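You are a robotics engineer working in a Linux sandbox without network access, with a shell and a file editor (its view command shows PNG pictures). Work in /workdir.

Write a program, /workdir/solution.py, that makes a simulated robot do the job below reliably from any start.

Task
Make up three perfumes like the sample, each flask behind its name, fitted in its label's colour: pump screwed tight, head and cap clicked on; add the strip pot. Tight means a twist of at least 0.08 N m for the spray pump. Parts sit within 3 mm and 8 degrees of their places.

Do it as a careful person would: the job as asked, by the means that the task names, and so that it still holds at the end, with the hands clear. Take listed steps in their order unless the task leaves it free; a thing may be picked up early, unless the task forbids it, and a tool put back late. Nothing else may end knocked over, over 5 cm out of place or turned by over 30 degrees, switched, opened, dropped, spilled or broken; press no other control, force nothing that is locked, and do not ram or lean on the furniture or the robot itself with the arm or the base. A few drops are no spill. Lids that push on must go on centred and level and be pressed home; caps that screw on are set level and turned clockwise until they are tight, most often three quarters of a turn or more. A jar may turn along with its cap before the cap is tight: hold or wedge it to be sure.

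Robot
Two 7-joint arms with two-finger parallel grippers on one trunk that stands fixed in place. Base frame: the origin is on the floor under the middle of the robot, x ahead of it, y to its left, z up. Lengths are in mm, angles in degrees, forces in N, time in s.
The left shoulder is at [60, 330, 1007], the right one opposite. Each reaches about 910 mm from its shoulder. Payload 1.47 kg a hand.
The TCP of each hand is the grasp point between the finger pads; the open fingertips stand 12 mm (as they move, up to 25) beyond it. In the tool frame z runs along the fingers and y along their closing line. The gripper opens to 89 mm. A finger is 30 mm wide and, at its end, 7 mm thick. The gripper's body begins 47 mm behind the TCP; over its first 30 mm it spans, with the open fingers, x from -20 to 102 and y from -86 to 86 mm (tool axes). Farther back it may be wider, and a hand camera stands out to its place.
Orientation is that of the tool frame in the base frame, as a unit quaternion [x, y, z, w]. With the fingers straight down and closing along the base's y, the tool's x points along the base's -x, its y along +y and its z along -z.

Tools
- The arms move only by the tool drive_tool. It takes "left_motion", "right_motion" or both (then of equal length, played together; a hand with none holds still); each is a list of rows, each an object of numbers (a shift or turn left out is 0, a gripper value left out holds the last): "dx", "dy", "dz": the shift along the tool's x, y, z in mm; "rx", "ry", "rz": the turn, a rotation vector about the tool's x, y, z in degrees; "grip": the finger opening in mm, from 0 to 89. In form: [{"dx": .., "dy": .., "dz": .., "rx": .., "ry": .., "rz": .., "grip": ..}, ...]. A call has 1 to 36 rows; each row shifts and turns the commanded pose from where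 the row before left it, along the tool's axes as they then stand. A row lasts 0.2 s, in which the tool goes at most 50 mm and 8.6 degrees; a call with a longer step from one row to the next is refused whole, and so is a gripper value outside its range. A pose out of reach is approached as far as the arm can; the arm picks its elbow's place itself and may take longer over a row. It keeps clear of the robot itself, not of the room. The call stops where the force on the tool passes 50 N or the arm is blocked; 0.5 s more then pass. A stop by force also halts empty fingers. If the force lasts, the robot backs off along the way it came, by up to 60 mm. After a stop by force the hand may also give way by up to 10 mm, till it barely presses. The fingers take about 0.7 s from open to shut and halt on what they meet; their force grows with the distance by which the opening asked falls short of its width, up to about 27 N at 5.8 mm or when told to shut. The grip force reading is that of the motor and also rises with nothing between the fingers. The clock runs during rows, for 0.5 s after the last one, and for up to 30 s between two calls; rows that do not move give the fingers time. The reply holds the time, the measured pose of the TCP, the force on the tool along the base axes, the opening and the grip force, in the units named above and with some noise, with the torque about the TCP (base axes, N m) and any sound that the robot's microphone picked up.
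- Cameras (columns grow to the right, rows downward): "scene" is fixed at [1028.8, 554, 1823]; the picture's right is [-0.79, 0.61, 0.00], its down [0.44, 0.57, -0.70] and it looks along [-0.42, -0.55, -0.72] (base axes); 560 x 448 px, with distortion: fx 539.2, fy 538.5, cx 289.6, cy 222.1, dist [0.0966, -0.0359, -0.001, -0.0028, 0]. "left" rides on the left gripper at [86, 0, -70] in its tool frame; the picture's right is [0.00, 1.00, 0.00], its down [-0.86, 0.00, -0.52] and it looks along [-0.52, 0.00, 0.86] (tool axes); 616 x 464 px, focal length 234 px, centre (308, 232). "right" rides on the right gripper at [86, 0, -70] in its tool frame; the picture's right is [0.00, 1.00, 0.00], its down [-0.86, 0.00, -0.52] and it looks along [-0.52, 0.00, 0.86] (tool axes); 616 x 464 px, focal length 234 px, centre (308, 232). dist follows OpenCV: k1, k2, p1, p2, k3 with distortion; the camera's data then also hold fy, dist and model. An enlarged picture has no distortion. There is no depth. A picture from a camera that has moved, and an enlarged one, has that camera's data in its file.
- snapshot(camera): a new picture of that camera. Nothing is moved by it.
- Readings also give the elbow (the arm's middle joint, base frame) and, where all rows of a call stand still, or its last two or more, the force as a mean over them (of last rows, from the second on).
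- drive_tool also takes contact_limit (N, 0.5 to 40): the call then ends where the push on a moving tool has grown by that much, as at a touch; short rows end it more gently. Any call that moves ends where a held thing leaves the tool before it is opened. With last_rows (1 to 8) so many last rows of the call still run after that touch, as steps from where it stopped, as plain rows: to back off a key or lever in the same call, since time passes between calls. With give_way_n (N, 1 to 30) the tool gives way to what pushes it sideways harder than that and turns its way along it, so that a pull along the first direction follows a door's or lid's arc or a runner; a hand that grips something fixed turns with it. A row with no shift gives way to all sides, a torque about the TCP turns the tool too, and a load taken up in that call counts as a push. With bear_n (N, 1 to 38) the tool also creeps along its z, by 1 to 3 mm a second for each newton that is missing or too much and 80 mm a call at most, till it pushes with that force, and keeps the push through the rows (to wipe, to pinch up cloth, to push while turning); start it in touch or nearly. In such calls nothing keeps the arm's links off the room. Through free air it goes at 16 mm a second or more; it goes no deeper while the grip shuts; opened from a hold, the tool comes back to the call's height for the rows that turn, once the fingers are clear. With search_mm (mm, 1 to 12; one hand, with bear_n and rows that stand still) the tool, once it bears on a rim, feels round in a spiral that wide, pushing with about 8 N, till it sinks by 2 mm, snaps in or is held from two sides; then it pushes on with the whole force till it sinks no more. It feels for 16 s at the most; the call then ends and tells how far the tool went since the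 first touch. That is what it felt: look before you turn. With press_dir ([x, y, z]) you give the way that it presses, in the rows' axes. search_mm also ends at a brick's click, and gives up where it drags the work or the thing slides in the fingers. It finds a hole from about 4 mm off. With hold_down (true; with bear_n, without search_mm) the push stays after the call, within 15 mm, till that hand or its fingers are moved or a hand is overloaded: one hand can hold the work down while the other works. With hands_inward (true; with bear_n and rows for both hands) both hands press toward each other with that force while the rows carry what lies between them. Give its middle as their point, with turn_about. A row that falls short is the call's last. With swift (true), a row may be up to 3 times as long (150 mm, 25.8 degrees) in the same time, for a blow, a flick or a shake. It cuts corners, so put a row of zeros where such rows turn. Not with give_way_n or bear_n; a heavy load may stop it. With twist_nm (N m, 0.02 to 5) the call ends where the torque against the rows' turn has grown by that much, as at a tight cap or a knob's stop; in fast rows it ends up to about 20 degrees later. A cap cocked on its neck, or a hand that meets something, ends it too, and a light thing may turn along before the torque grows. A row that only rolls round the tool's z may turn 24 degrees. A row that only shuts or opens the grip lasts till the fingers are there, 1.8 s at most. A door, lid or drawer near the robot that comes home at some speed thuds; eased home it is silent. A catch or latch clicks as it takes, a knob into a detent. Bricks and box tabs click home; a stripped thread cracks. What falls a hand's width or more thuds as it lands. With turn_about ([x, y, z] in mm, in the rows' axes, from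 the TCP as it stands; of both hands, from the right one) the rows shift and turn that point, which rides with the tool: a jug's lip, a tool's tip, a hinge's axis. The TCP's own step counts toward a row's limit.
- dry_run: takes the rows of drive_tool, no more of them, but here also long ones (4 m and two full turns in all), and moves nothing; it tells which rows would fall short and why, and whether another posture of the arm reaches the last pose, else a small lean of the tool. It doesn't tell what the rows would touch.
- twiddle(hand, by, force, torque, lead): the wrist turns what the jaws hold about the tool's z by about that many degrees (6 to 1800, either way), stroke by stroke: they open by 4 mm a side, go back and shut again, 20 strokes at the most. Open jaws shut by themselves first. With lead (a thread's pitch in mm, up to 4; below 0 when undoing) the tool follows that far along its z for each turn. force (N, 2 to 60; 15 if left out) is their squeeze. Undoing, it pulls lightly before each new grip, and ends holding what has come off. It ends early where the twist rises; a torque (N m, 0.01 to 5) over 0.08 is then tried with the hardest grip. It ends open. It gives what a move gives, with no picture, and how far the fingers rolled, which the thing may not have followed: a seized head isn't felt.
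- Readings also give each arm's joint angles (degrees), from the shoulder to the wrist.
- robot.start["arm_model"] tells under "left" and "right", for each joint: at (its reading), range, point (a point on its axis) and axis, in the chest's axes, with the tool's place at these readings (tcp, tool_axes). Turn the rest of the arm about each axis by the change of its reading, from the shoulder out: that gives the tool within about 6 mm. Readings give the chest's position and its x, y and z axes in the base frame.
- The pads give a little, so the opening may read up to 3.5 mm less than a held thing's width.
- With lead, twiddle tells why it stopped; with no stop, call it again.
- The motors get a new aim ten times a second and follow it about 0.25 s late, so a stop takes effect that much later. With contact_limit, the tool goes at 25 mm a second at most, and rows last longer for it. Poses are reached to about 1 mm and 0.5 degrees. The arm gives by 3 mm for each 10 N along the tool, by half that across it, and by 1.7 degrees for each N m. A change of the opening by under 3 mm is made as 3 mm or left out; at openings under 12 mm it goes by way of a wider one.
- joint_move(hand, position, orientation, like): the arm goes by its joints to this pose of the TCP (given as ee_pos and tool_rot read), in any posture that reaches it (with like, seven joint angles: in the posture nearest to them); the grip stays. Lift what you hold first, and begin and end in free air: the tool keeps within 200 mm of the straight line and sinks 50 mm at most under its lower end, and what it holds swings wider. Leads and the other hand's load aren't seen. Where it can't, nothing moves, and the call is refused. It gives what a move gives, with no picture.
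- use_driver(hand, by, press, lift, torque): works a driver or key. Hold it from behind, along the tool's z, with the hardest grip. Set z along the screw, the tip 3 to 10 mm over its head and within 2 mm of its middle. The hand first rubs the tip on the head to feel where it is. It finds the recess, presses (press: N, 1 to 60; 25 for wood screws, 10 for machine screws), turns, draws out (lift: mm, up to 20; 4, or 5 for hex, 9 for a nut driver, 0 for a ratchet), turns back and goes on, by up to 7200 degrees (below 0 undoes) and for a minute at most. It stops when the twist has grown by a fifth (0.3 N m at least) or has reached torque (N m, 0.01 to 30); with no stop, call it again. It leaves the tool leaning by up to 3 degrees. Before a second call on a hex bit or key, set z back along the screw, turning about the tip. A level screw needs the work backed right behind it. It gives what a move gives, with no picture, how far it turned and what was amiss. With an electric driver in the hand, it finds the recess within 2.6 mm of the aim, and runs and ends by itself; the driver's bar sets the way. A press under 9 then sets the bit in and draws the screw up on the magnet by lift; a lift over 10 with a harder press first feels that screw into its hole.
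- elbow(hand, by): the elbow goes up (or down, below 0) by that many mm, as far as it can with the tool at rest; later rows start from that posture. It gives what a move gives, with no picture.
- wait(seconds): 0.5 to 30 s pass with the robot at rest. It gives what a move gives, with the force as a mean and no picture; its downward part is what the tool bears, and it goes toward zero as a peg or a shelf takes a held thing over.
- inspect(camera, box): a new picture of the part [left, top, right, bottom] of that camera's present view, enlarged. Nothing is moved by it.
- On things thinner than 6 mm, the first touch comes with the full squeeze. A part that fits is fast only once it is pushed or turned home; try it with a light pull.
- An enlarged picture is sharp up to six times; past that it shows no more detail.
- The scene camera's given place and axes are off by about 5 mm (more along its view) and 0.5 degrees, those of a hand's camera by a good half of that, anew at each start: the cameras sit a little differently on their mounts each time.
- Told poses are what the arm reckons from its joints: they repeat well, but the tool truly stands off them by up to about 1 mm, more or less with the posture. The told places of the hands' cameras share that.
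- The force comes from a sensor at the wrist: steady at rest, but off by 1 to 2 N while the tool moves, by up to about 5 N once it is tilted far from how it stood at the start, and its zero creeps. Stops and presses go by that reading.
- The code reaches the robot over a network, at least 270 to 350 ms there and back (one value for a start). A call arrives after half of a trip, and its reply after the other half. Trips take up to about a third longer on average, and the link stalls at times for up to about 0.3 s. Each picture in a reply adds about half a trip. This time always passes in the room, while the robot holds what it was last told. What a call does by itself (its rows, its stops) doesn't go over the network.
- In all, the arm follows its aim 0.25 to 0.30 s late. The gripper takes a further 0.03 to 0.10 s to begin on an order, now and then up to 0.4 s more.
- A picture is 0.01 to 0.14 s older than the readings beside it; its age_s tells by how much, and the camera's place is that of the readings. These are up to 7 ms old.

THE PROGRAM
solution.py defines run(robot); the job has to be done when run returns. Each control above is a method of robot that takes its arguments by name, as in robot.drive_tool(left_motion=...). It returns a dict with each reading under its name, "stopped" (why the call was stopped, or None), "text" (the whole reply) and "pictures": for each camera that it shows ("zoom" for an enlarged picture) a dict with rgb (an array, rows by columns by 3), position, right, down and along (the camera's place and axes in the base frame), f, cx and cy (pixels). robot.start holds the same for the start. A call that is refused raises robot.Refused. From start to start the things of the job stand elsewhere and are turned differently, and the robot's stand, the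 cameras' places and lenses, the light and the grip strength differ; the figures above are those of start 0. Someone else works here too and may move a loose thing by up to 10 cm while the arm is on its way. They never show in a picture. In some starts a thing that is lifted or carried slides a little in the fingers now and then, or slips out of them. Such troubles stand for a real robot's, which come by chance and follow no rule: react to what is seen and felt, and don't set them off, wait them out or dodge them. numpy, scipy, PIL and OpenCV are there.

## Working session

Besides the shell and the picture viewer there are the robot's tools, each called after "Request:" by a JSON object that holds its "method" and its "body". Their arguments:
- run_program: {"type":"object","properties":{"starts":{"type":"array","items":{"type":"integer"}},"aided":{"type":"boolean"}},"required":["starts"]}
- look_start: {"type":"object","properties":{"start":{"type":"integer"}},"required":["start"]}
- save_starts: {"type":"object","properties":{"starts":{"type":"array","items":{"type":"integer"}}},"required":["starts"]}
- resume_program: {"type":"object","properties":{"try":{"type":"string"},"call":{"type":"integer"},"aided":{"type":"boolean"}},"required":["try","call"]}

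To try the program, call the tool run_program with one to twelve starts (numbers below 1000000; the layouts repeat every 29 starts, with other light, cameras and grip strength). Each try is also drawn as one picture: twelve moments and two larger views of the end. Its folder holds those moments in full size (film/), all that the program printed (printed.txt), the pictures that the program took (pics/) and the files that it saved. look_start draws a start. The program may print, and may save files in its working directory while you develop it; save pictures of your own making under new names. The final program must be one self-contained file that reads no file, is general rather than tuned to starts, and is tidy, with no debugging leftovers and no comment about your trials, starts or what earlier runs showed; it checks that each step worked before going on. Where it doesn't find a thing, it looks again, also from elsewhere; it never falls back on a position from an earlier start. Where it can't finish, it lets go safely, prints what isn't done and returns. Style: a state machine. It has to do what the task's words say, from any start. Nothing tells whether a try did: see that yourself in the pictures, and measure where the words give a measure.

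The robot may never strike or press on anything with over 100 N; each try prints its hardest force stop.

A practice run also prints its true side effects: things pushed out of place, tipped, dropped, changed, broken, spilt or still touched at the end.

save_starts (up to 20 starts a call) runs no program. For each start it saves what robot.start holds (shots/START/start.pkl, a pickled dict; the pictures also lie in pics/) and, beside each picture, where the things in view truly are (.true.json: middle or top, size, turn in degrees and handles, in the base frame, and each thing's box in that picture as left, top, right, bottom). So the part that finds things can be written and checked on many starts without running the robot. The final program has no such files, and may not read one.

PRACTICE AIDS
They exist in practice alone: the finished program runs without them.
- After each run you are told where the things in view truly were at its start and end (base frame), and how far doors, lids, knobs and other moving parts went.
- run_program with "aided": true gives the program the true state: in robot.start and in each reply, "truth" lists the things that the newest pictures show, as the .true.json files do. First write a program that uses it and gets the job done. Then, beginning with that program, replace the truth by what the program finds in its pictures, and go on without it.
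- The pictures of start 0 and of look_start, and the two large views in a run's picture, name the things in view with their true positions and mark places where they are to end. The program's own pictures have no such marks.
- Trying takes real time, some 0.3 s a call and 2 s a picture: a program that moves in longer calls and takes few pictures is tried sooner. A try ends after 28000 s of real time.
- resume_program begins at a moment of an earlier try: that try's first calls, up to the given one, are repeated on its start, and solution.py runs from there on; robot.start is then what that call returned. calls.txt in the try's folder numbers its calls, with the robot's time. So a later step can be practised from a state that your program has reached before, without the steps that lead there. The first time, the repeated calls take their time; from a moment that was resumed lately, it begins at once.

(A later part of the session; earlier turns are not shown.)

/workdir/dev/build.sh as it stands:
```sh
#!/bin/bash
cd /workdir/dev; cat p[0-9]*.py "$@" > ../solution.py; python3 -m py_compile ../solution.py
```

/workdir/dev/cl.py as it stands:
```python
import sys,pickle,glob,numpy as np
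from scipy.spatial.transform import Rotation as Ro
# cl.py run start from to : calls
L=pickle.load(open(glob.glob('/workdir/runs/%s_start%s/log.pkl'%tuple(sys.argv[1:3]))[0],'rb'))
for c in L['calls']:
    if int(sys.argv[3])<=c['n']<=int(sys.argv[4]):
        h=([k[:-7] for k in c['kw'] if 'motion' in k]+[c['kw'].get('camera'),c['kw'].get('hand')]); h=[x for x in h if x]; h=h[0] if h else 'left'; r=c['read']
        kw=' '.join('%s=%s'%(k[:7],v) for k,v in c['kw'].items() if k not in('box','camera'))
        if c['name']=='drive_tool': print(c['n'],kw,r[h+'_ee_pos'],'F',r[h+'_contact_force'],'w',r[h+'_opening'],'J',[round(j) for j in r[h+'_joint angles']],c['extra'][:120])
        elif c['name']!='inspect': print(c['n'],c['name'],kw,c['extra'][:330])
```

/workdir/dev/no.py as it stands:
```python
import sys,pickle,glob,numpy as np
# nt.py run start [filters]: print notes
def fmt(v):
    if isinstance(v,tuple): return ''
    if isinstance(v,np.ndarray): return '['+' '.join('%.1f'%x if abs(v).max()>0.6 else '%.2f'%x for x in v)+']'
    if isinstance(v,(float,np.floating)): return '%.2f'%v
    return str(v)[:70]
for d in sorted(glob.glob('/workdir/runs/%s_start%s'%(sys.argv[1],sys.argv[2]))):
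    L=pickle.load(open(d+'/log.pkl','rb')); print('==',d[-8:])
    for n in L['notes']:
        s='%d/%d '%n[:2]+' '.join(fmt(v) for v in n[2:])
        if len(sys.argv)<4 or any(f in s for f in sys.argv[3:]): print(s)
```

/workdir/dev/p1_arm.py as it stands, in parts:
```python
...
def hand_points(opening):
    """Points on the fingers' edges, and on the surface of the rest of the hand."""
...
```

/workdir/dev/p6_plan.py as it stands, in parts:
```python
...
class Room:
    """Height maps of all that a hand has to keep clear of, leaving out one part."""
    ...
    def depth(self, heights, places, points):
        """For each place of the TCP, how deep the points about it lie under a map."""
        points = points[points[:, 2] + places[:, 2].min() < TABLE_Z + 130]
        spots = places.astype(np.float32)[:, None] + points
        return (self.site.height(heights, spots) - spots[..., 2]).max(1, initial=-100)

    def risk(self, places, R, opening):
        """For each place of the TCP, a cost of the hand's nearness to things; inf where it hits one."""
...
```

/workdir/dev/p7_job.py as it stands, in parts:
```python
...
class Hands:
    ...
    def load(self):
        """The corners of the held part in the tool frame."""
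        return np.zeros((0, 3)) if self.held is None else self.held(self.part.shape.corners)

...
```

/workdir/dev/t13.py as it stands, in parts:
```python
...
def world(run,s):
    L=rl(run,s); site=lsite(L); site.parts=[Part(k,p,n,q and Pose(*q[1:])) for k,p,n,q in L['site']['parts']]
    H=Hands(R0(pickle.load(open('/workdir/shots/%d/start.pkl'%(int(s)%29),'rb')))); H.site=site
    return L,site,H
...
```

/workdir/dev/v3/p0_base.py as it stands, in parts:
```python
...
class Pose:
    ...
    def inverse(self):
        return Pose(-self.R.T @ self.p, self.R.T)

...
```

```bash
cd /workdir/dev; python3 no.py 021 12 look ends plan grip TROUBLE pressed pushed check scan 2>&1 | cut -c1-170 | awk '!/pressed/ || (++c%5==1)' | tail -110; cat ../runs/021_start12/printed.txt | head -50
```

```text
387/54 plan black head 0 r3.9 9/68>9/-32 w13
391/56 grip black head 13.60 13.80
408/57 look red head 1.00 [0.24 -0.04 -0.01] 
408/57 ends red head 0.02 0.30
411/57 plan red head 0 r3.1 0/-63>0/-41 w13
415/59 grip red head 13.30 13.80
417/59 TROUBLE CARRY the right hand was stopped: stopped in row 8 (right hand): the held th
445/67 scan [('gold cap', ([751.0, 258.0, 782.0], np.False_)), ('black cap', ([665
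456/70 look red head 0.82 [-0.13 0.47 -0.35] 
456/70 ends red head 0.25 0.51
459/70 plan red head 0 r15.4 0/80>0/-12 w12 REST
463/72 grip red head 13.60 12.00
478/75 look red head 0.84 [-0.35 0.31 -0.31] 
478/75 ends red head 0.12 0.46
481/75 plan red head 0 r7.9 80/98>9/-96 w13
485/77 grip red head 13.30 13.80
523/77 pressed red head False 0.58
568/77 pressed red head False 0.58
613/77 pressed red head False 0.38
614/77 TROUBLE SET the red head does not go to its place
646/85 scan [('gold cap', ([752.0, 259.0, 782.0], np.False_)), ('black cap', ([665
649/86 look pink glass flask 0.94 [1.1 1.4 -0.0] 
650/87 check pink glass flask 0.94 [1.3 1.4 -0.1]
655/88 look red head 1.00 [-0.40 0.01 -0.01] 
655/88 ends red head 0.02 0.30
658/88 plan red head 0 r3.1 0/-25>0/-41 w13
662/90 grip red head 13.60 13.80
696/92 TROUBLE LOOK the left hand fell short of its goal
728/100 scan [('gold cap', ([751.0, 259.0, 783.0], np.False_)), ('black cap', ([665
733/101 look black cap 1.00 [0.13 0.01 0.04] 
733/101 ends black cap 0.02 0.30
736/101 plan black cap 0 l1.4 10/-61>9/-19 w28
740/103 grip black cap 28.70 28.80
743/103 TROUBLE CARRY the left hand was stopped: injected
774/111 scan [('gold cap', ([833.0, 254.0, 775.0], np.False_)), ('black cap', ([738
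785/114 look red cap 0.99 [0.8 -0.4 0.3] 
785/114 ends red cap 0.49 0.03
790/114 plan red cap 0 r5.4 60/-59>29/-88 w28
794/116 grip red cap 28.40 28.80
828/116 pushed red cap True [-1.2 0.6 -0.5]
830/117 check red cap 0.89 [1.2 0.1 0.0]
841/120 look gold cap 0.86 [0.3 0.9 0.2] 
841/120 ends gold cap 0.72 0.60
844/120 plan gold cap 0 l16.0 24/-5>0/-76 w36 REST
846/121 TROUBLE PICK the hand met something beside the gold cap
876/129 scan [('gold cap', ([836.0, 254.0, 774.0], np.False_)), ('black cap', ([848
887/132 look black cap 0.29 [-2.7 1.5 -0.0] 
913/140 scan [('gold cap', ([838.0, 254.0, 774.0], np.False_)), ('black cap', ([737
924/143 look gold cap 0.90 [-1.0 0.8 0.1] 
924/143 ends gold cap 0.72 0.60
927/143 plan gold cap 0 l17.9 24/-5>12/-15 w36 REST
931/145 grip gold cap 35.50 36.00
940/146 look black cap 0.98 [-0.35 -0.31 0.04] 
940/146 ends black cap 0.27 0.30
943/146 plan black cap 0 l1.6 10/7>9/44 w28
947/148 grip black cap 28.70 28.80
991/148 TROUBLE SET the black cap does not go to its place
1024/156 scan [('gold cap', ([608.0, 202.0, 782.0], np.False_)), ('black cap', ([691
1028/157 look blue glass flask 0.94 [1.5 0.5 -0.1] 
1029/158 check blue glass flask 0.94 [1.2 0.4 -0.8]
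1040/161 look gold cap 0.90 [0.05 0.43 0.31] 
1040/161 ends gold cap 0.63 0.02
1043/161 plan gold cap 0 l6.0 50/95>39/-113 w28
1047/163 grip gold cap 28.70 28.80
1079/163 pushed gold cap True [0.01 -0.52 0.13]
1081/164 check gold cap 0.71 [1.2 -0.4 0.4]
1084/165 look black cap 0.98 [-0.27 0.06 0.05] 
1084/165 ends black cap 0.30 0.30
1087/165 plan black cap 0 l1.7 10/81>9/-104 w28
1091/167 grip black cap 28.40 28.80
1135/167 TROUBLE SET the black cap does not go to its place
1168/175 scan [('black cap', ([610.0, 200.0, 786.0], np.True_)), ('strip pot', ([562
1172/176 look blue glass flask 0.94 [1.6 0.1 -0.1] 
1173/177 check blue glass flask 0.94 [1.4 0.0 -0.8]
1180/178 look black cap 0.99 [-0.13 -0.18 0.05] 
1180/178 ends black cap 0.28 0.30
1183/178 plan black cap 0 l1.8 9/-87>9/-81 w28
1187/180 grip black cap 28.70 28.80
1231/180 TROUBLE SET the black cap does not go to its place
1264/188 scan [('black cap', ([610.0, 199.0, 786.0], np.True_)), ('strip pot', ([562
1267/189 look blue glass flask 0.94 [1.8 -0.2 -0.1] 
1268/190 check blue glass flask 0.94 [1.5 -0.2 -0.8]
1273/191 look black cap 0.99 [-0.05 0.11 0.05] 
1273/191 ends black cap 0.28 0.30
1278/191 plan black cap 0 r2.2 19/2>20/33 w28
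1282/193 grip black cap 28.40 28.80
1327/193 TROUBLE SET the black cap does not go to its place
1359/201 scan [('black cap', ([611.0, -263.0, 786.0], np.True_)), ('strip pot', ([56
1362/202 look blue glass flask 0.94 [1.5 0.3 -0.0] 
1363/203 check blue glass flask 0.94 [1.7 0.3 -0.2]
1368/204 look black cap 0.97 [0.04 0.12 0.04] 
1368/204 ends black cap 0.26 0.30
1371/204 plan black cap 0 r2.3 19/-79>20/112 w28
1375/206 grip black cap 28.40 28.80
1420/206 TROUBLE SET the black cap does not go to its place
1453/214 scan [('black cap', ([609.0, -259.0, 786.0], np.True_)), ('strip pot', ([56
1456/215 look blue glass flask 0.94 [1.2 0.5 -0.0] 
1457/216 check blue glass flask 0.94 [1.4 0.5 -0.4]
1460/217 look strip pot 0.93 [-0.13 -0.18 0.05] 
1465/217 plan strip pot 0 r1.7 0/-34>0/38 w30
1469/219 grip strip pot 29.60 30.00
1472/219 TROUBLE CARRY the right hand was stopped: injected
1501/227 scan [('black cap', ([608.0, -260.0, 786.0], np.True_)), ('strip pot', ([65
1506/228 look strip pot 0.87 [0.45 -0.21 0.08] 
1509/228 plan strip pot 0 r4.2 49/86>39/-95 w30
1513/230 grip strip pot 29.60 30.00
1520/231 check strip pot 0.74 [1.4 -0.3 0.6]
1523/232 check gold cap 0.85 [1.5 -0.4 0.1]
1524/233 check red cap 0.97 [1.0 0.4 0.1]
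1525/234 check strip pot 0.75 [0.9 0.9 0.2]
INJECTED drop red pump 3 10 [ 663. -164.  926.]
[263] carry: the right hand was stopped: injected
[417] carry: the right hand was stopped: stopped in row 8 (right hand): the held thing left the tool; the commanded pose is now the measured one
[614] set: the red head does not go to its place
[696] look: the left hand fell short of its goal
INJECTED drop black cap 3 11 [661. 237. 915.]
[743] carry: the left hand was stopped: injected
[846] pick: the hand met something beside the gold cap
look: the black cap is not where it was seen
[991] set: the black cap does not go to its place
[1135] set: the black cap does not go to its place
[1231] set: the black cap does not go to its place
[1327] set: the black cap does not go to its place
[1420] set: the black cap does not go to its place
INJECTED drop strip pot 14 15 [ 655. -102.  862.]
[1472] carry: the right hand was stopped: injected
not done: black cap
calls 1528 t 2591.7 cpu 190
```

```bash
cd /workdir/dev; cat p2_view.py; sed -n 1,40p p3_stand.py
```

```text
# ---------------------------------------------------------------- pictures

# Each paint is a stretch in log colour (red over green, yellow over blue) with a spread.
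PAINTS = {"mat": ((-0.125, -0.27), (-0.09, -0.21), 0.018),
          "blue glass": ((-0.23, -0.25), (-0.12, -0.09), 0.018),
          "pink glass": ((0.30, 0.02), (0.55, 0.12), 0.035),
          "yellow glass": ((0.07, 0.36), (0.15, 0.62), 0.022),
          "green glass": ((-0.30, 0.02), (-0.10, 0.36), 0.040),
          "wood": ((0.10, 0.26), (0.19, 0.44), 0.022),
          "gold": ((0.14, 0.55), (0.42, 1.50), 0.035),
          "red": ((0.70, 0.32), (1.90, 0.80), 0.070),
          "pink": ((0.13, 0.04), (0.19, 0.06), 0.022),
          "grey": ((-0.02, -0.04), (0.02, 0.05), 0.025)}
TONE_WEIGHTS = np.float32([1.0, 0.8, 0.3])


def fill_hull(image, pixels, value):
    if len(pixels):
        hull = cv2.convexHull(np.round(np.clip(pixels, -20000, 20000)).astype(np.int32))
        cv2.fillConvexPoly(image, hull, float(value))


class View:
    """A picture of a hand's camera with the place it was taken from."""

    def __init__(self, picture, tcp, opening, mount, white):
        self.f, self.centre = picture["f"], vec(picture["cx"], picture["cy"]) - 0.5
        axes = np.array([picture["right"], picture["down"], picture["along"]], float).T
        self.told = Pose(np.array(picture["position"], float), Rotation.from_matrix(axes).as_matrix())
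        self.tool = Pose(tcp.p, Rotation.from_matrix(axes @ CAMERA.R.T).as_matrix())
        self.opening, self.white = opening, white
        self.smooth = cv2.GaussianBlur(picture["rgb"].astype(np.float32), (0, 0), 0.8)
        self.sight = None
        self.remount(mount)

    def remount(self, mount):
        """Corrects the told place by a shift and a turn in the camera's axes."""
        self.camera = self.told @ Pose(mount[:3], rot(mount[3:]))

    def project(self, points):
        q = (points - self.camera.p) @ self.camera.R
        return self.f * q[..., :2] / np.maximum(q[..., 2:], 1.0) + self.centre

    def scale(self, point):
        """Pixels to the mm at that point."""
        return self.f / max((point - self.camera.p) @ self.camera.R[:, 2], 1.0)

    def lookup(self, image, pixels):
        """Values of an image at pixels of any shape; zero outside it. Bytes stand for 0 to 1."""
        flat = pixels.reshape(-1, 2).astype(np.float32)
        padded = np.concatenate([flat, np.zeros((256 - len(flat) % 256, 2), np.float32)])
        values = cv2.remap(image, padded.reshape(-1, 256, 2), None, cv2.INTER_LINEAR)
        values = values.reshape(len(padded), -1)[:len(flat)].reshape(pixels.shape[:-1] + image.shape[2:])
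        return values / np.float32(255) if image.dtype == np.uint8 else values

    @cached_property
    def free(self):
        """An image that is set where the fingers are not in the way."""
        mask = np.full(self.smooth.shape[:2], 255, np.uint8)
        fingers, knuckles, body = hand_boxes(self.opening)
        for box in fingers + knuckles + body[:1]:
            fill_hull(mask, self.project(self.tool(corners_of(box))), 0)
        return cv2.erode(mask, np.ones((7, 7)), borderValue=0)

    def hide_behind(self, tops, bodies=()):
        """Notes for each pixel how far below the camera it sees, past level faces and convex bodies."""
        self.sight = np.full(self.free.shape, 2000, np.float32)
        for top in sorted(tops, key=lambda corners: corners[0, 2]):
            fill_hull(self.sight, self.project(top), self.camera.p[2] - top[0, 2])
        for corners in bodies:
            fill_hull(self.sight, self.project(corners[self.camera.inverse()(corners)[:, 2] > 5]), 0)
        self.sight *= self.free > 0

    def shows(self, pixels, heights):
        return self.lookup(self.sight, pixels) > self.camera.p[2] - heights - 2.5

    @cached_property
    def tones(self):
        """The picture as log colour: red over green, yellow over blue, and brightness."""
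        mix = np.float32([[1, 0.5, 1 / 3], [-1, 0.5, 1 / 3], [0, -1, 1 / 3]])
        return np.log(self.smooth / np.float32(self.white) + 0.02) @ mix

    @cached_property
    def paints(self):
        """For each paint, an image of how likely each pixel is of it."""
        hue, light = self.tones[..., :2], self.tones[..., 2]
        grain = (0.006 * np.exp(-light)) ** 2
        likely = {}
        for name, (start, end, spread) in PAINTS.items():
            offset, run = hue - np.float32(start), np.float32(end) - np.float32(start)
            offset -= np.clip(offset @ run / (run @ run), 0, 1)[..., None] * run
            likely[name] = (1 + (offset ** 2).sum(2) / (spread ** 2 + grain) / 6) ** -4
        total = sum(likely.values()) + 0.001
        paints = {name: image / total for name, image in likely.items()}
        paints["gold"], paints["yellow glass"] = (
            paints["gold"] + 0.7 * paints["yellow glass"],
            paints["yellow glass"] + 0.6 * (paints["gold"] + paints["wood"]))
        paints["black"] = paints["grey"] * np.clip((-0.55 - light) / 0.5, 0, 1)
        paints["white"] = paints["grey"] * np.clip((light + 1.35) / 0.5, 0, 1)
        return {name: cv2.convertScaleAbs(image, alpha=255) for name, image in paints.items()}

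    def across(self, points, tangents):
        """The pixels of points on an anticlockwise outline, and its outward normals."""
        pixels = self.project(points)
        return pixels, unit(self.project(points + 0.1 * tangents) - pixels)[:, ::-1] * [-1, 1]

    def nearest_edges(self, pixels, normals, reach, paint=None):
        """The strongest edge within reach along each normal (with the paint behind it), and if any."""
        offsets = np.arange(-reach - 1.5, reach + 1.51, 0.5)
        lines = pixels[:, None] + normals[:, None] * offsets[:, None]
        along = normals[:, None, ::-1] * [1, -1]

        def profile(image, shift=0.0):
            return np.mean([self.lookup(image, lines + shift * normals[:, None] + k * along)
                            for k in (-1.5, 0, 1.5)], 0)

        values = profile(self.smooth) / 120 if paint is None else profile(self.tones) * TONE_WEIGHTS
        slope = np.linalg.norm(values[:, 4:] - values[:, :-4], axis=2)
        merit = slope
        if paint is not None:
            inner, outer = (profile(self.paints[paint], shift)[:, 2:-2] for shift in (-3, 3))
            merit = np.minimum(slope, 0.1 + 0.2 * slope) * (inner + 0.1) * (1.3 - outer)
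        peaks = (slope[:, 1:-1] >= slope[:, :-2]) & (slope[:, 1:-1] >= slope[:, 2:])
        best = (merit[:, 1:-1] * peaks).argmax(1) + 1
        left, peak, right = (slope[np.arange(len(best)), best + k] for k in (-1, 0, 1))
        shift = offsets[best + 2] + np.clip((left - right) / np.minimum(left - 2 * peak + right, -1e-6) / 4, -.5, .5)
        edges = pixels + normals * shift[:, None]
        found = peaks.any(1) & (peak > (0.1 if paint is None else 0.025))
        for end in (0, -1):
            found &= self.lookup(self.free, lines[:, end]) > 0.99
        return edges, found


# ---------------------------------------------------------------- the stand

TABLE_Z, BOARD_Z, STAND_Z, RACK_Z = 760.0, 768.0, 790.0, 815.0
STAND_SIZE = (86.2, 260.2)
POCKETS = [vec(12, y, 0) for y in (92, 26, -40)]
POCKET_SIZE, POCKET_DEPTH = (27.0, 39.2), 14.0
PLATE_X, PLATE_SIZE = -24.0, (17.6, 43.8)
POT_POCKET, POT_POCKET_RADIUS = vec(12, -102, 0), 15.6
BOARD_SIZE, MAT_SIZE = (235.0, 640.0), (227.0, 632.0)
RACK, RACK_SIZE = vec(0, -190, RACK_Z - BOARD_Z), (210.0, 32.2)
RACK_HOLES = np.outer((-68, 0, 68), X)
PLINTH, PLINTH_SIZE = vec(87.5, 0, 6), (44.0, 120.0)


def rectangle(centre, size, count=8):
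    """Points and tangents along the sides of a level rectangle, anticlockwise from above."""
    run = np.linspace(-0.42, 0.42, count)[:, None]
    points, tangents = [], []
    for along, across in ((X * size[0], -Y * size[1]), (Y * size[1], X * size[0])):
        for side in (-1, 1):
            points.append(centre + run * along + side * across / 2)
            tangents.append(np.tile(side * unit(along), (count, 1)))
    return np.vstack(points), np.vstack(tangents)


def circle(centre, radius, count=24):
    a = np.linspace(0, 2 * math.pi, count, endpoint=False)
    return centre + radius * np.c_[np.cos(a), np.sin(a), 0 * a], np.c_[-np.sin(a), np.cos(a), 0 * a]


def joined(pieces):
    return tuple(np.vstack(arrays) for arrays in zip(*pieces))


STAND_EDGES = joined([rectangle(np.zeros(3), STAND_SIZE, 24), circle(POT_POCKET, POT_POCKET_RADIUS)]
                     + [rectangle(p, POCKET_SIZE) for p in POCKETS]
                     + [rectangle(vec(PLATE_X, p[1], 0), PLATE_SIZE) for p in POCKETS])
```

```bash
cd /workdir/dev; python3 lv.py 5 0.42 021:12:68,69,70,73,74,75,76,77,88,101,118,119,120,146,165
```

```text
(no output)
```

View /workdir/v/m.png

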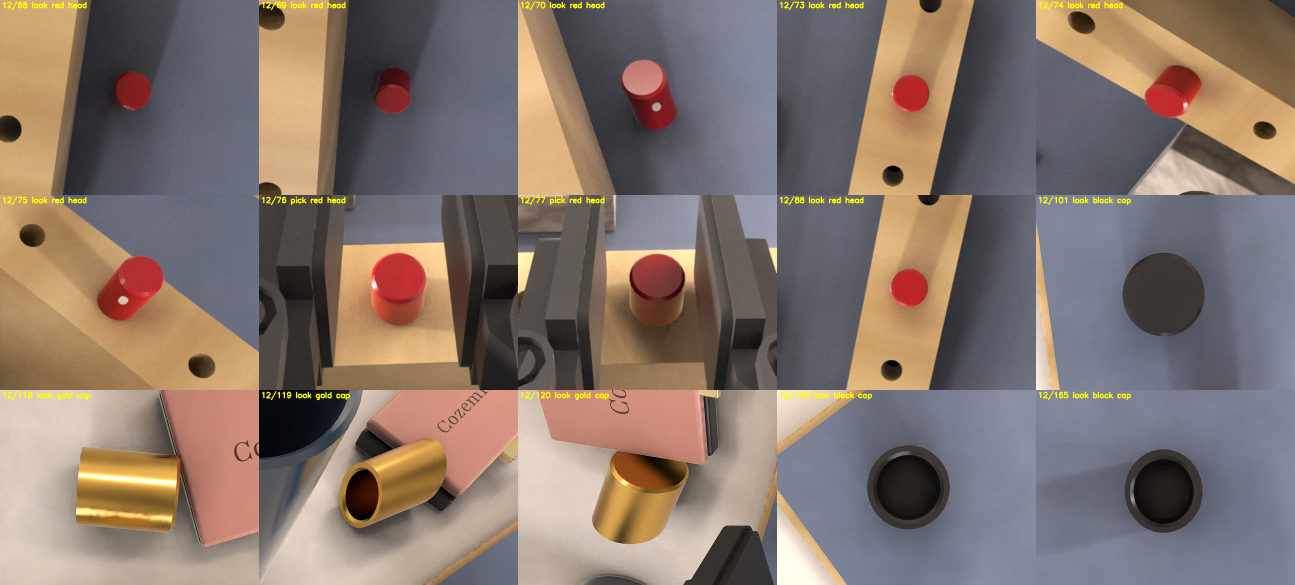

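```bash
cd /workdir/dev; cat > t15.py <<'E'
import pickle,glob,numpy as np,collections
D=collections.defaultdict(list)
for d in sorted(glob.glob('/workdir/runs/0[12][016789]_start*')):
    try: L=pickle.load(open(d+'/log.pkl','rb'))
    except Exception: continue
    N=L.get('notes',[]) if isinstance(L,dict) else []
    for a,b in zip(N,N[1:]):
        if a[2]=='look' and b[2]=='ends':
            pose=a[-1]; st=abs(pose[2][2,2])>0.7 if isinstance(pose,tuple) else None
            D[(b[3],st)].append((round(float(b[4]),2),round(float(b[5]),2),round(float(a[4]),2),d[-12:].split('/')[-1]+':%d'%a[1]))
for k in sorted(D,key=str):
    v=D[k]
    if k[1]: 
        s=sorted(v,key=lambda t:-(t[0] if t[1]==0.3 else t[1])); print(k,len(v),'top',[t[0] if t[1]==.3 else t[1] for t in s[:9]],s[0][3],'minscore',sorted(t[2] for t in v)[:4])
    else: print(k,len(v),sorted((min(t[:2]),max(t[:2]),t[2]) for t in v)[-8:], 'minscore',sorted(t[2] for t in v)[:3])
E
python3 t15.py
```

```text
Traceback (most recent call last):
  File "/workdir/dev/t15.py", line 10, in <module>
    D[(b[3],st)].append((round(float(b[4]),2),round(float(b[5]),2),round(float(a[4]),2),d[-12:].split('/')[-1]+':%d'%a[1]))
                                                    ~~~~~^^^^^^
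TypeError: float() argument must be a string or a real number, not 'NoneType'
```

```bash
cd /workdir/dev; python3 no.py 021 22 look plan grip TROUBLE scan 2>&1 | cut -c1-150 | head -60; cat ../runs/021_start22/printed.txt | head -30; python3 cl.py 021 12 690 697 | cut -c1-260
```

```text
== _start22
66/19 look yellow glass flask 0.96 [-0.15 -0.06 0.02] 
69/19 plan yellow glass flask 0 l0.2 9/33>9/25 w38
73/21 grip yellow glass flask 38.10 38.00
83/23 look blue glass flask 0.96 [-0.30 0.17 0.03] 
86/23 plan blue glass flask 0 l0.6 19/-1>20/32 w38
90/25 grip blue glass flask 38.10 38.00
103/27 look pink glass flask 1.00 [-0.41 -0.14 0.04] 
109/27 plan pink glass flask 0 r0.8 20/-37>20/76 w26
113/29 grip pink glass flask 26.00 26.00
116/29 TROUBLE CARRY the right hand was stopped: injected
144/37 scan [('gold pump', ([784.0, -241.0, 822.0], np.True_)), ('gold head', ([63
171/45 scan [('gold pump', ([784.0, -241.0, 822.0], np.True_)), ('gold head', ([63
197/53 scan [('gold pump', ([784.0, -241.0, 822.0], np.True_)), ('gold head', ([63
201/54 look pink glass flask 0.46 [-5.3 -0.3 0.0] 
227/62 scan [('gold pump', ([784.0, -241.0, 822.0], np.True_)), ('gold head', ([63
254/70 scan [('gold pump', ([783.0, -241.0, 822.0], np.True_)), ('gold head', ([63
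281/78 scan [('gold pump', ([784.0, -241.0, 822.0], np.True_)), ('gold head', ([63
286/79 look pink glass flask 0.46 [-3.7 -0.1 0.0] 
289/79 plan pink glass flask 0 l22.6 49/28>50/77 w38 REST
291/80 TROUBLE PICK the hand met something beside the pink glass flask
322/88 scan [('gold pump', ([784.0, -241.0, 822.0], np.True_)), ('gold head', ([63
325/89 look gold pump 0.94 [0.38 0.05 0.02] 
328/89 plan gold pump 0 r5.0 20/10>20/-16 w21
332/91 grip gold pump 21.10 21.40
408/92 look black pump 0.96 [0.10 -0.10 -0.01] 
411/92 plan black pump 0 r5.0 19/-47>20/-28 w21
415/94 grip black pump 21.70 21.40
418/94 TROUBLE CARRY the right hand was stopped: injected
446/102 scan [('gold head', ([638.0, -306.0, 774.0], np.True_)), ('gold cap', ([772
451/103 look black pump 0.96 [0.19 0.04 -0.01] 
454/103 plan black pump 0 r5.1 20/53>20/21 w21
458/105 grip black pump 21.70 21.40
523/106 look gold head 1.00 [-0.51 0.25 -0.01] 
527/106 plan gold head 0 r4.8 19/68>20/0 w13
531/108 grip gold head 13.60 13.80
547/109 look black head 0.99 [-0.31 0.29 -0.01] 
550/109 plan black head 0 r4.7 20/49>20/-28 w13
554/111 grip black head 13.60 13.80
557/111 TROUBLE CARRY the right hand was stopped: injected
586/119 scan [('gold cap', ([772.0, 232.0, 782.0], np.False_)), ('black head', ([85
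589/120 look black head 0.11 [-0.8 -0.6 -0.0] 
615/128 scan [('gold cap', ([772.0, 232.0, 783.0], np.False_)), ('black head', ([57
618/129 look black head 0.00 [1.1 -1.1 -0.0] 
647/137 scan [('gold cap', ([772.0, 232.0, 783.0], np.False_)), ('black head', ([66
656/140 look black head 0.39 [-0.4 -5.6 0.0] 
682/148 scan [('gold cap', ([772.0, 232.0, 782.0], np.False_)), ('black head', ([95
690/150 look black head 0.01 [3.2 5.2 -0.0] 
719/158 scan [('gold cap', ([772.0, 232.0, 782.0], np.False_)), ('black head', None
746/166 scan [('gold cap', ([772.0, 232.0, 783.0], np.False_)), ('black head', ([66
755/169 look black head 0.45 [5.3 -1.6 -0.0] 
760/169 plan black head 0 r26.4 0/-23>0/88 w13 REST
764/171 grip black head 0.00 13.80
764/171 TROUBLE PICK the black head is not between the fingers
793/179 scan [('gold cap', ([772.0, 232.0, 783.0], np.False_)), ('black head', ([86
805/182 look gold cap 0.94 [-0.32 0.10 0.16] 
808/182 plan gold cap 0 l10.8 32/-97>59/94 w28
812/184 grip gold cap 28.80 28.80
851/187 look strip pot 0.86 [-0.16 0.19 0.07] 
854/187 plan strip pot 0 r10.4 0/-82>0/-93 w30 REST
INJECTED drop pink glass flask 6 19 [651.  57. 902.]
[116] carry: the right hand was stopped: injected
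look: the pink glass flask is not where it was seen
[291] pick: the hand met something beside the pink glass flask
INJECTED drop black pump 1 11 [ 652. -244.  926.]
[418] carry: the right hand was stopped: injected
INJECTED drop black head 11 14 [707. -25. 896.]
[557] carry: the right hand was stopped: injected
look: the black head is not where it was seen
look: the black head is not where it was seen
look: the black head is not where it was seen
look: the black head is not where it was seen
[764] pick: the black head is not between the fingers
not done: black head, black cap, pink glass flask, red pump, red head, red cap
calls 888 t 1594.9 cpu 285
691 dry_run left_mo=3 every row is in reach
692 left_mo=9 [659.9, 364.1, 868.2] F [0.7, 0.1, -0.3] w 88.1 J [33, 40, -47, 90, 32, 64, 33] 
694 dry_run left_mo=3 every row is in reach
695 left_mo=10 [666.3, 99.3, 834.9] F [-0.3, 1.3, 15.5] w 88.1 J [80, 70, -66, 90, 14, 46, 84] 
696 left_mo=1 [667.7, 98.4, 833.6] F [-2.8, 3.5, 29.5] w 88.1 J [79, 69, -66, 89, 14, 46, 84] 
697 left_mo=2 [663.6, 96.3, 841.9] F [0.7, -1.3, 0.0] w 88.1 J [80, 70, -66, 87, 12, 50, 83] 
```

```bash
cd /workdir/dev; sed -i 's/if a\[2\]==.look. and b\[2\]==.ends.:/if a[2]=="look" and b[2]=="ends" and b[4] is not None and b[5] is not None:/' t15.py; python3 t15.py; cat t13.py | head -30; python3 - <<'E'
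import pickle,numpy as np
L=pickle.load(open('/workdir/runs/021_start12/log.pkl','rb'))
print(L['site']['stand'][1], L['site']['stand'][2][:,0])
for c in L['calls'][680:698]:
    r=c['read']; print(c['n'],c['name'],c['state'],r['left_ee_pos'],r['left_tool_rot'],r['left_contact_force'],r['left_moment'],c['extra'][:80])
E
python3 lv.py 4 0.5 021:12:91,92 021:22:54,79
```

```text
('black cap', None) 7 [(0.06, 0.65, 0.83), (0.06, 0.7, 0.7), (0.08, 0.5, 0.77), (0.09, 0.6, 0.75), (0.1, 0.6, 0.73), (0.14, 0.66, 0.76), (0.15, 0.57, 0.85)] minscore [0.7, 0.73, 0.75]
('black cap', np.False_) 24 [(0.11, 1.07, 0.78), (0.11, 1.09, 0.77), (0.11, 1.34, 0.76), (0.12, 1.13, 0.76), (0.12, 1.15, 0.76), (0.13, 0.64, 0.75), (0.16, 0.66, 0.77), (0.17, 0.61, 0.85)] minscore [0.67, 0.67, 0.7]
('black cap', np.True_) 22 top [0.3, 0.28, 0.28, 0.27, 0.26, 0.04, 0.03, 0.03, 0.03] 021_start12:165 minscore [0.97, 0.98, 0.98, 0.99]
('black head', np.False_) 2 [(0.23, 0.62, 0.45), (0.66, 0.73, 0.43)] minscore [0.43, 0.45]
('black head', np.True_) 34 top [0.03, 0.03, 0.03, 0.03, 0.03, 0.03, 0.03, 0.03, 0.02] 018_start10:47 minscore [0.96, 0.98, 0.98, 0.98]
('blue glass flask', np.False_) 4 [(0.0, 0.98, 0.97), (0.01, 0.99, 0.93), (0.01, 1.0, 1.0), (0.02, 1.0, 1.0)] minscore [0.93, 0.97, 1.0]
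('gold cap', None) 4 [(0.02, 0.6, 0.9), (0.04, 0.58, 0.94), (0.08, 0.74, 0.91), (0.25, 0.64, 0.93)] minscore [0.9, 0.91, 0.93]
('gold cap', np.False_) 12 [(0.07, 0.74, 0.93), (0.07, 0.9, 0.94), (0.09, 0.74, 0.91), (0.1, 0.87, 0.96), (0.14, 0.3, 0.94), (0.26, 0.6, 0.94), (0.6, 0.72, 0.86), (0.6, 0.72, 0.9)] minscore [0.86, 0.9, 0.9]
('gold cap', np.True_) 26 top [0.06, 0.05, 0.05, 0.05, 0.05, 0.05, 0.05, 0.05, 0.05] 018_start13:55 minscore [1.0, 1.0, 1.0, 1.0]
('gold head', np.False_) 14 [(0.52, 0.55, 0.5), (0.53, 0.54, 0.49), (0.54, 0.55, 0.47), (0.54, 0.55, 0.5), (0.54, 0.55, 0.5), (0.54, 0.55, 0.52), (0.55, 0.56, 0.49), (0.55, 0.57, 0.51)] minscore [0.47, 0.49, 0.49]
('gold head', np.True_) 45 top [0.03, 0.03, 0.03, 0.03, 0.03, 0.03, 0.03, 0.03, 0.03] 018_start10:43 minscore [1.0, 1.0, 1.0, 1.0]
('pink glass flask', np.False_) 2 [(0.0, 1.0, 0.9), (0.4, 1.0, 0.46)] minscore [0.46, 0.9]
('red cap', None) 7 [(0.04, 0.44, 0.97), (0.04, 0.55, 0.91), (0.05, 0.61, 0.99), (0.06, 0.44, 0.97), (0.06, 0.55, 0.95), (0.07, 0.49, 0.98), (0.1, 0.49, 0.97)] minscore [0.91, 0.95, 0.97]
('red cap', np.False_) 18 [(0.05, 0.43, 0.91), (0.05, 0.47, 0.97), (0.05, 0.5, 0.98), (0.05, 0.56, 0.96), (0.06, 0.41, 0.99), (0.06, 0.49, 0.98), (0.06, 0.64, 0.96), (0.07, 0.38, 0.99)] minscore [0.91, 0.94, 0.95]
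('red cap', np.True_) 12 top [0.03, 0.03, 0.03, 0.03, 0.02, 0.02, 0.02, 0.02, 0.02] 018_start4:68 minscore [1.0, 1.0, 1.0, 1.0]
('red head', np.False_) 5 [(0.03, 0.06, 0.85), (0.03, 0.55, 0.99), (0.04, 0.74, 0.99), (0.12, 0.46, 0.84), (0.25, 0.51, 0.82)] minscore [0.82, 0.84, 0.85]
('red head', np.True_) 32 top [0.06, 0.03, 0.03, 0.03, 0.03, 0.02, 0.02, 0.02, 0.02] 020_start142:66 minscore [1.0, 1.0, 1.0, 1.0]
from lv import *
class R0:
    def __init__(s,st): s.start=st
def world(run,s):
    L=rl(run,s); site=lsite(L); site.parts=[Part(k,p,n,q and Pose(*q[1:])) for k,p,n,q in L['site']['parts']]
    H=Hands(R0(pickle.load(open('/workdir/shots/%d/start.pkl'%(int(s)%29),'rb')))); H.site=site
    return L,site,H
if __name__=='__main__':
    L,site,H=world('019',15); P={p.name:p for p in site.parts}; part=P['gold head']
    print(part.pose.p,site.board.p,site.tops[3])
    room=Room(site,part); ways=grasps_of('head')
    for arm in H.arms:
        for g,(c,p) in zip(ways,access(room,arm,part,part.pose,ways)):
            if np.isfinite(c.min()): print(arm.name,'lean',angle_between(g.R[:,2],-Z).round(),c.min(),np.isfinite(c).sum())
    site.note_clutter([lview(L,i) for i in(6,7,8,9,15,16,17,18)])
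    room=Room(site,part)
    tgt=P['gold pump'].pose.shifted(16.7*Z)
    print([(round(p.cost,1),p.arm.name) for p in plan_moves(room,H.arms,part,tgt)])
[ 6.42085762e+02 -8.69157994e-02  7.89977434e+02] [ 9.99999714e-01 -7.55904888e-04  0.00000000e+00]
681 drive_tool set red head [340.4, 470.4, 1079.4] [1.0, 0.0, 0.004, 0.001] [0.5, -0.2, -0.4] [0.04, 0.07, -0.01] heard: snap
682 drive_tool set red head [340.5, 470.4, 1079.4] [1.0, 0.0, 0.004, 0.001] [0.5, 0.0, -0.3] [0.02, 0.06, 0.0] 
683 drive_tool release red head [340.5, 470.4, 1079.4] [1.0, 0.0, 0.004, 0.001] [0.4, -0.3, -0.1] [0.06, 0.05, 0.0] 
684 drive_tool release red head [340.6, 470.4, 1079.4] [1.0, 0.0, 0.004, 0.001] [0.4, 0.0, -0.3] [0.02, 0.05, 0.0] 
685 dry_run look gold cap [340.6, 470.4, 1079.4] [1.0, 0.0, 0.004, 0.001] [0.4, 0.0, -0.3] [0.02, 0.05, 0.0] every row is in reach
686 drive_tool look gold cap [340.7, 470.3, 1079.3] [1.0, -0.001, 0.004, 0.001] [0.6, 0.1, -0.1] [0.0, 0.08, 0.0] 
687 dry_run look gold cap [340.7, 470.3, 1079.3] [1.0, -0.001, 0.004, 0.001] [0.6, 0.1, -0.1] [0.0, 0.08, 0.0] every row is in reach
688 drive_tool look gold cap [696.6, 265.5, 915.6] [0.983, -0.049, 0.178, 0.011] [0.5, -0.6, -0.2] [0.13, 0.03, 0.05] 
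689 drive_tool look gold cap [694.4, 264.7, 912.7] [0.983, -0.054, 0.175, 0.008] [0.2, -0.2, -0.2] [0.07, -0.02, 0.03] 
690 inspect look gold cap [694.4, 264.7, 912.7] [0.983, -0.054, 0.175, 0.008] [0.2, -0.2, -0.2] [0.07, -0.02, 0.03] 5.87 times; it has an f, cx and cy of its own
691 dry_run look gold cap [694.4, 264.7, 912.7] [0.983, -0.054, 0.175, 0.008] [0.2, -0.2, -0.2] [0.07, -0.02, 0.03] every row is in reach
692 drive_tool look gold cap [659.9, 364.1, 868.2] [0.885, 0.465, 0.0, -0.002] [0.7, 0.1, -0.3] [0.0, 0.09, 0.0] 
693 inspect look gold cap [659.9, 364.1, 868.2] [0.885, 0.465, 0.0, -0.002] [0.7, 0.1, -0.3] [0.0, 0.09, 0.0] 4.30 times; it has an f, cx and cy of its own
694 dry_run look gold cap [659.9, 364.1, 868.2] [0.885, 0.465, 0.0, -0.002] [0.7, 0.1, -0.3] [0.0, 0.09, 0.0] every row is in reach
695 drive_tool look gold cap [666.3, 99.3, 834.9] [0.812, 0.406, 0.381, -0.175] [-0.3, 1.3, 15.5] [-0.92, 0.14, 0.07] 
696 drive_tool look gold cap [667.7, 98.4, 833.6] [0.815, 0.408, 0.374, -0.171] [-2.8, 3.5, 29.5] [-1.86, 0.17, -0.15] 
697 drive_tool recover gold cap [663.6, 96.3, 841.9] [0.813, 0.397, 0.376, -0.201] [0.7, -1.3, 0.0] [0.17, 0.11, 0.19] 
698 drive_tool recover gold cap [667.3, 98.9, 864.3] [0.815, 0.405, 0.377, -0.172] [0.1, -1.2, 0.1] [0.16, 0.05, 0.14] 
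```

View /workdir/v/m.png

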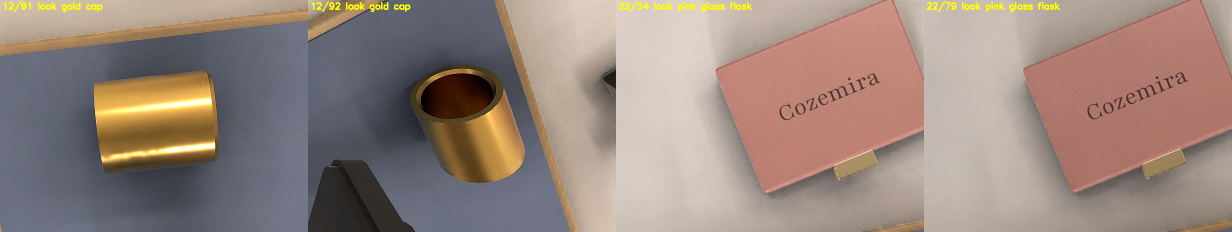

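```bash
cd /workdir/dev; ./build.sh; cat > t16.py <<'E'
from t13 import *
L,site,H=world('021',12); P={p.name:p for p in site.parts}
print({n:p.pose and p.pose.p.round(0).tolist() for n,p in P.items()})
for n,p in P.items():
    if p.kind in('cap','pot'): p.pose=None
c=L['calls'][695]; print(c['n'], c['aims']['left'][0])
r=c['read']; pose=Pose(np.array(r['left_ee_pos']),Rotation.from_quat(r['left_tool_rot']).as_matrix())
goal=Pose(*c['aims']['left'])
room=Room(site)
f,rest=hand_points(88); print(len(f),len(rest))
for nm,ps in(('pose',pose),('aim',goal)):
  print(nm,ps.p,room.risk(ps.p[None],ps.R,88),[[room.depth(m,ps.p[None],q@ps.R.T)[0].round(1) for m in(room.heights,room.tight,room.wide)] for q in(f,rest)])
for n in('gold head','black head','red head'):
    top=P[n].pose(Z*6); print(n,pose.inverse()(top).round(0))
E
python3 t16.py
```

```text
{'yellow glass flask': [654.0, 92.0, 802.0], 'blue glass flask': [654.0, 26.0, 802.0], 'pink glass flask': [654.0, -40.0, 802.0], 'gold pump': [654.0, 92.0, 835.0], 'black pump': [654.0, 26.0, 835.0], 'red pump': [654.0, -40.0, 835.0], 'gold head': [654.0, 92.0, 852.0], 'black head': [654.0, 26.0, 852.0], 'red head': [654.0, -40.0, 852.0], 'gold cap': [654.0, 92.0, 847.0], 'black cap': [608.0, -260.0, 786.0], 'red cap': [654.0, -40.0, 847.0], 'strip pot': [654.0, -102.0, 801.0], 'sample': [752.0, 32.0, 800.0]}
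696 [666.3  99.3 834.9]
184 470
pose [667.7  98.4 833.6] [inf] [[np.float64(-22.4), np.float64(-21.0), np.float64(-18.4)], [np.float64(-14.4), np.float64(2.7), np.float64(5.3)]]
aim [666.3  99.3 834.9] [13.37] [[np.float64(-23.7), np.float64(-22.3), np.float64(-19.7)], [np.float64(-14.6), np.float64(-13.2), np.float64(5.1)]]
gold head [ 10.  -6. -26.]
black head [-26.  34. -65.]
red head [ -61.   74. -103.]
```

```bash
cd /workdir/dev; python3 - <<'E'
import pickle,glob,numpy as np,collections
for d in sorted(glob.glob('/workdir/runs/0[12][01789]_start*')):
    if d.split('/')[-1][:3] in('010','011'): continue
    try: L=pickle.load(open(d+'/log.pkl','rb'))
    except Exception: continue
    out=[]
    for n in L['notes']:
        if n[2]=='set':
            k=n[3].split()[-1]; dz=n[5][2]
            if n[4]==1 or (n[4]==0 and abs(dz)>2.5 and not(k=='cap')): out.append('%s a%d dz%.1f'%(n[3],n[4],dz))
        if n[2]=='TROUBLE' and 'held th' in n[4]: out.append('SLIP')
    if out: print(d[-13:],out[:8])
E
```

```text
s/017_start11 ['SLIP', 'blue glass flask a1 dz0.1', 'pink glass flask a1 dz0.3', 'yellow glass flask a1 dz2.3', 'gold pump a1 dz0.2', 'black pump a1 dz4.4', 'black pump a1 dz3.6', 'black pump a1 dz-0.1']
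s/017_start12 ['yellow glass flask a1 dz0.0', 'blue glass flask a1 dz0.1', 'pink glass flask a1 dz0.5', 'gold pump a1 dz3.5', 'gold pump a1 dz3.1', 'gold pump a1 dz0.0', 'black pump a1 dz4.0', 'black pump a1 dz4.0']
s/017_start19 ['yellow glass flask a1 dz0.1', 'blue glass flask a1 dz4.3', 'pink glass flask a1 dz0.3', 'gold pump a1 dz0.2', 'black pump a1 dz4.1', 'black pump a1 dz4.1', 'black pump a1 dz-0.0', 'red pump a1 dz2.1']
s/017_start20 ['yellow glass flask a1 dz-0.2', 'blue glass flask a1 dz-0.2', 'pink glass flask a1 dz0.6', 'gold pump a1 dz5.0', 'gold pump a1 dz4.8', 'gold pump a1 dz4.7', 'gold pump a1 dz5.4', 'gold pump a1 dz0.4']
s/017_start22 ['yellow glass flask a1 dz0.2', 'blue glass flask a1 dz0.3', 'pink glass flask a1 dz0.3', 'gold pump a1 dz4.3', 'gold pump a1 dz0.0', 'black pump a1 dz4.2', 'black pump a1 dz-0.5', 'red pump a1 dz4.0']
ns/017_start4 ['yellow glass flask a1 dz0.1', 'blue glass flask a1 dz0.1', 'pink glass flask a1 dz0.3', 'gold pump a1 dz0.1', 'black pump a1 dz3.7', 'black pump a1 dz-0.2', 'red pump a1 dz-0.4', 'red pump a1 dz0.4']
ns/017_start5 ['yellow glass flask a1 dz0.3', 'blue glass flask a1 dz0.2', 'pink glass flask a1 dz0.3', 'gold pump a1 dz3.2', 'gold pump a1 dz3.3', 'gold pump a1 dz-0.2', 'black pump a1 dz4.5', 'black pump a1 dz4.9']
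ns/017_start7 ['yellow glass flask a1 dz0.0', 'blue glass flask a1 dz0.1', 'pink glass flask a1 dz0.1', 'gold pump a1 dz-0.1', 'black pump a1 dz0.0', 'red pump a1 dz0.3', 'gold head a1 dz-0.3', 'black head a1 dz-1.6']
ns/017_start8 ['yellow glass flask a1 dz9.8', 'yellow glass flask a1 dz14.1', 'yellow glass flask a1 dz0.4', 'blue glass flask a1 dz-0.1', 'pink glass flask a1 dz4.6', 'gold pump a1 dz0.3', 'black pump a1 dz3.0', 'black pump a1 dz-1.5']
ns/017_start9 ['yellow glass flask a1 dz0.4', 'blue glass flask a1 dz2.1', 'pink glass flask a1 dz0.5', 'gold pump a1 dz-0.2', 'black pump a1 dz-0.0', 'red pump a1 dz0.2', 'gold head a1 dz-2.2', 'black head a1 dz-0.2']
s/018_start10 ['gold pump a0 dz4.3', 'gold pump a1 dz0.2', 'red pump a0 dz4.2', 'red pump a1 dz-0.1', 'SLIP']
s/018_start13 ['yellow glass flask a0 dz12.2', 'yellow glass flask a1 dz-0.1', 'gold pump a0 dz4.4', 'black pump a0 dz3.6', 'black cap a1 dz-0.8']
s/018_start16 ['red pump a0 dz4.5']
s/018_start20 ['pink glass flask a0 dz12.2', 'pink glass flask a1 dz-0.2', 'gold pump a0 dz4.3']
s/018_start23 ['black pump a0 dz3.5']
s/018_start27 ['black pump a0 dz4.2']
ns/018_start4 ['gold pump a0 dz4.4']
ns/018_start9 ['red pump a0 dz3.2']
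s/019_start15 ['yellow glass flask a0 dz12.4', 'yellow glass flask a1 dz0.6', 'red pump a0 dz3.8', 'red pump a1 dz3.1', 'gold pump a0 dz3.3', 'strip pot a0 dz13.2', 'strip pot a1 dz13.3']
s/019_start18 ['pink glass flask a0 dz13.0', 'pink glass flask a1 dz0.5', 'black pump a0 dz4.0', 'black pump a1 dz-0.5', 'strip pot a0 dz14.1', 'strip pot a1 dz13.6', 'strip pot a0 dz13.3', 'strip pot a1 dz14.0']
/020_start116 ['pink glass flask a0 dz5.3']
/020_start117 ['pink glass flask a0 dz5.2', 'gold pump a0 dz3.6']
/020_start130 ['blue glass flask a0 dz3.0', 'gold pump a0 dz4.1']
/020_start131 ['black pump a0 dz4.4', 'black pump a1 dz-0.3', 'red pump a0 dz3.9']
/020_start133 ['black pump a0 dz4.3', 'red pump a0 dz3.5']
/020_start134 ['pink glass flask a0 dz12.7', 'pink glass flask a1 dz0.2']
/020_start136 ['black pump a0 dz4.4']
/020_start137 ['pink glass flask a0 dz12.0', 'pink glass flask a1 dz7.7']
/020_start140 ['gold pump a0 dz2.8', 'red pump a0 dz4.3']
/020_start141 ['yellow glass flask a0 dz11.4', 'yellow glass flask a1 dz0.2', 'gold pump a0 dz4.4', 'black pump a0 dz5.3', 'red pump a0 dz3.6', 'strip pot a0 dz12.8', 'strip pot a1 dz12.3']
/020_start142 ['gold pump a0 dz4.0']
/020_start144 ['red pump a0 dz4.4', 'red pump a1 dz-0.5']
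s/021_start12 ['gold pump a0 dz3.3', 'red pump a0 dz3.9', 'red pump a1 dz-0.3', 'SLIP', 'red head a1 dz0.6', 'red head a1 dz-1.0', 'black cap a1 dz17.9', 'black cap a1 dz17.9']
s/021_start13 ['yellow glass flask a0 dz12.0', 'yellow glass flask a1 dz0.7', 'blue glass flask a0 dz11.9', 'blue glass flask a1 dz0.5', 'black pump a0 dz3.5', 'red pump a0 dz4.4']
s/021_start19 ['black pump a0 dz3.4', 'SLIP']
ns/021_start2 ['SLIP', 'black pump a0 dz4.0', 'red pump a0 dz3.7', 'SLIP']
s/021_start22 ['blue glass flask a0 dz11.6', 'blue glass flask a1 dz-0.3']
ns/021_start3 ['pink glass flask a0 dz41.1', 'pink glass flask a1 dz40.9', 'blue glass flask a0 dz11.9', 'blue glass flask a1 dz3.2']
ns/021_start5 ['gold pump a0 dz5.0']
s/021_start55 ['red pump a0 dz4.1']
ns/021_start7 ['pink glass flask a0 dz14.4', 'pink glass flask a1 dz0.4', 'black pump a0 dz4.4', 'black pump a1 dz4.2', 'strip pot a0 dz22.9', 'strip pot a1 dz23.0', 'strip pot a0 dz23.2', 'strip pot a1 dz23.0']
ns/021_start8 ['pink glass flask a0 dz12.7', 'pink glass flask a1 dz0.1']
```

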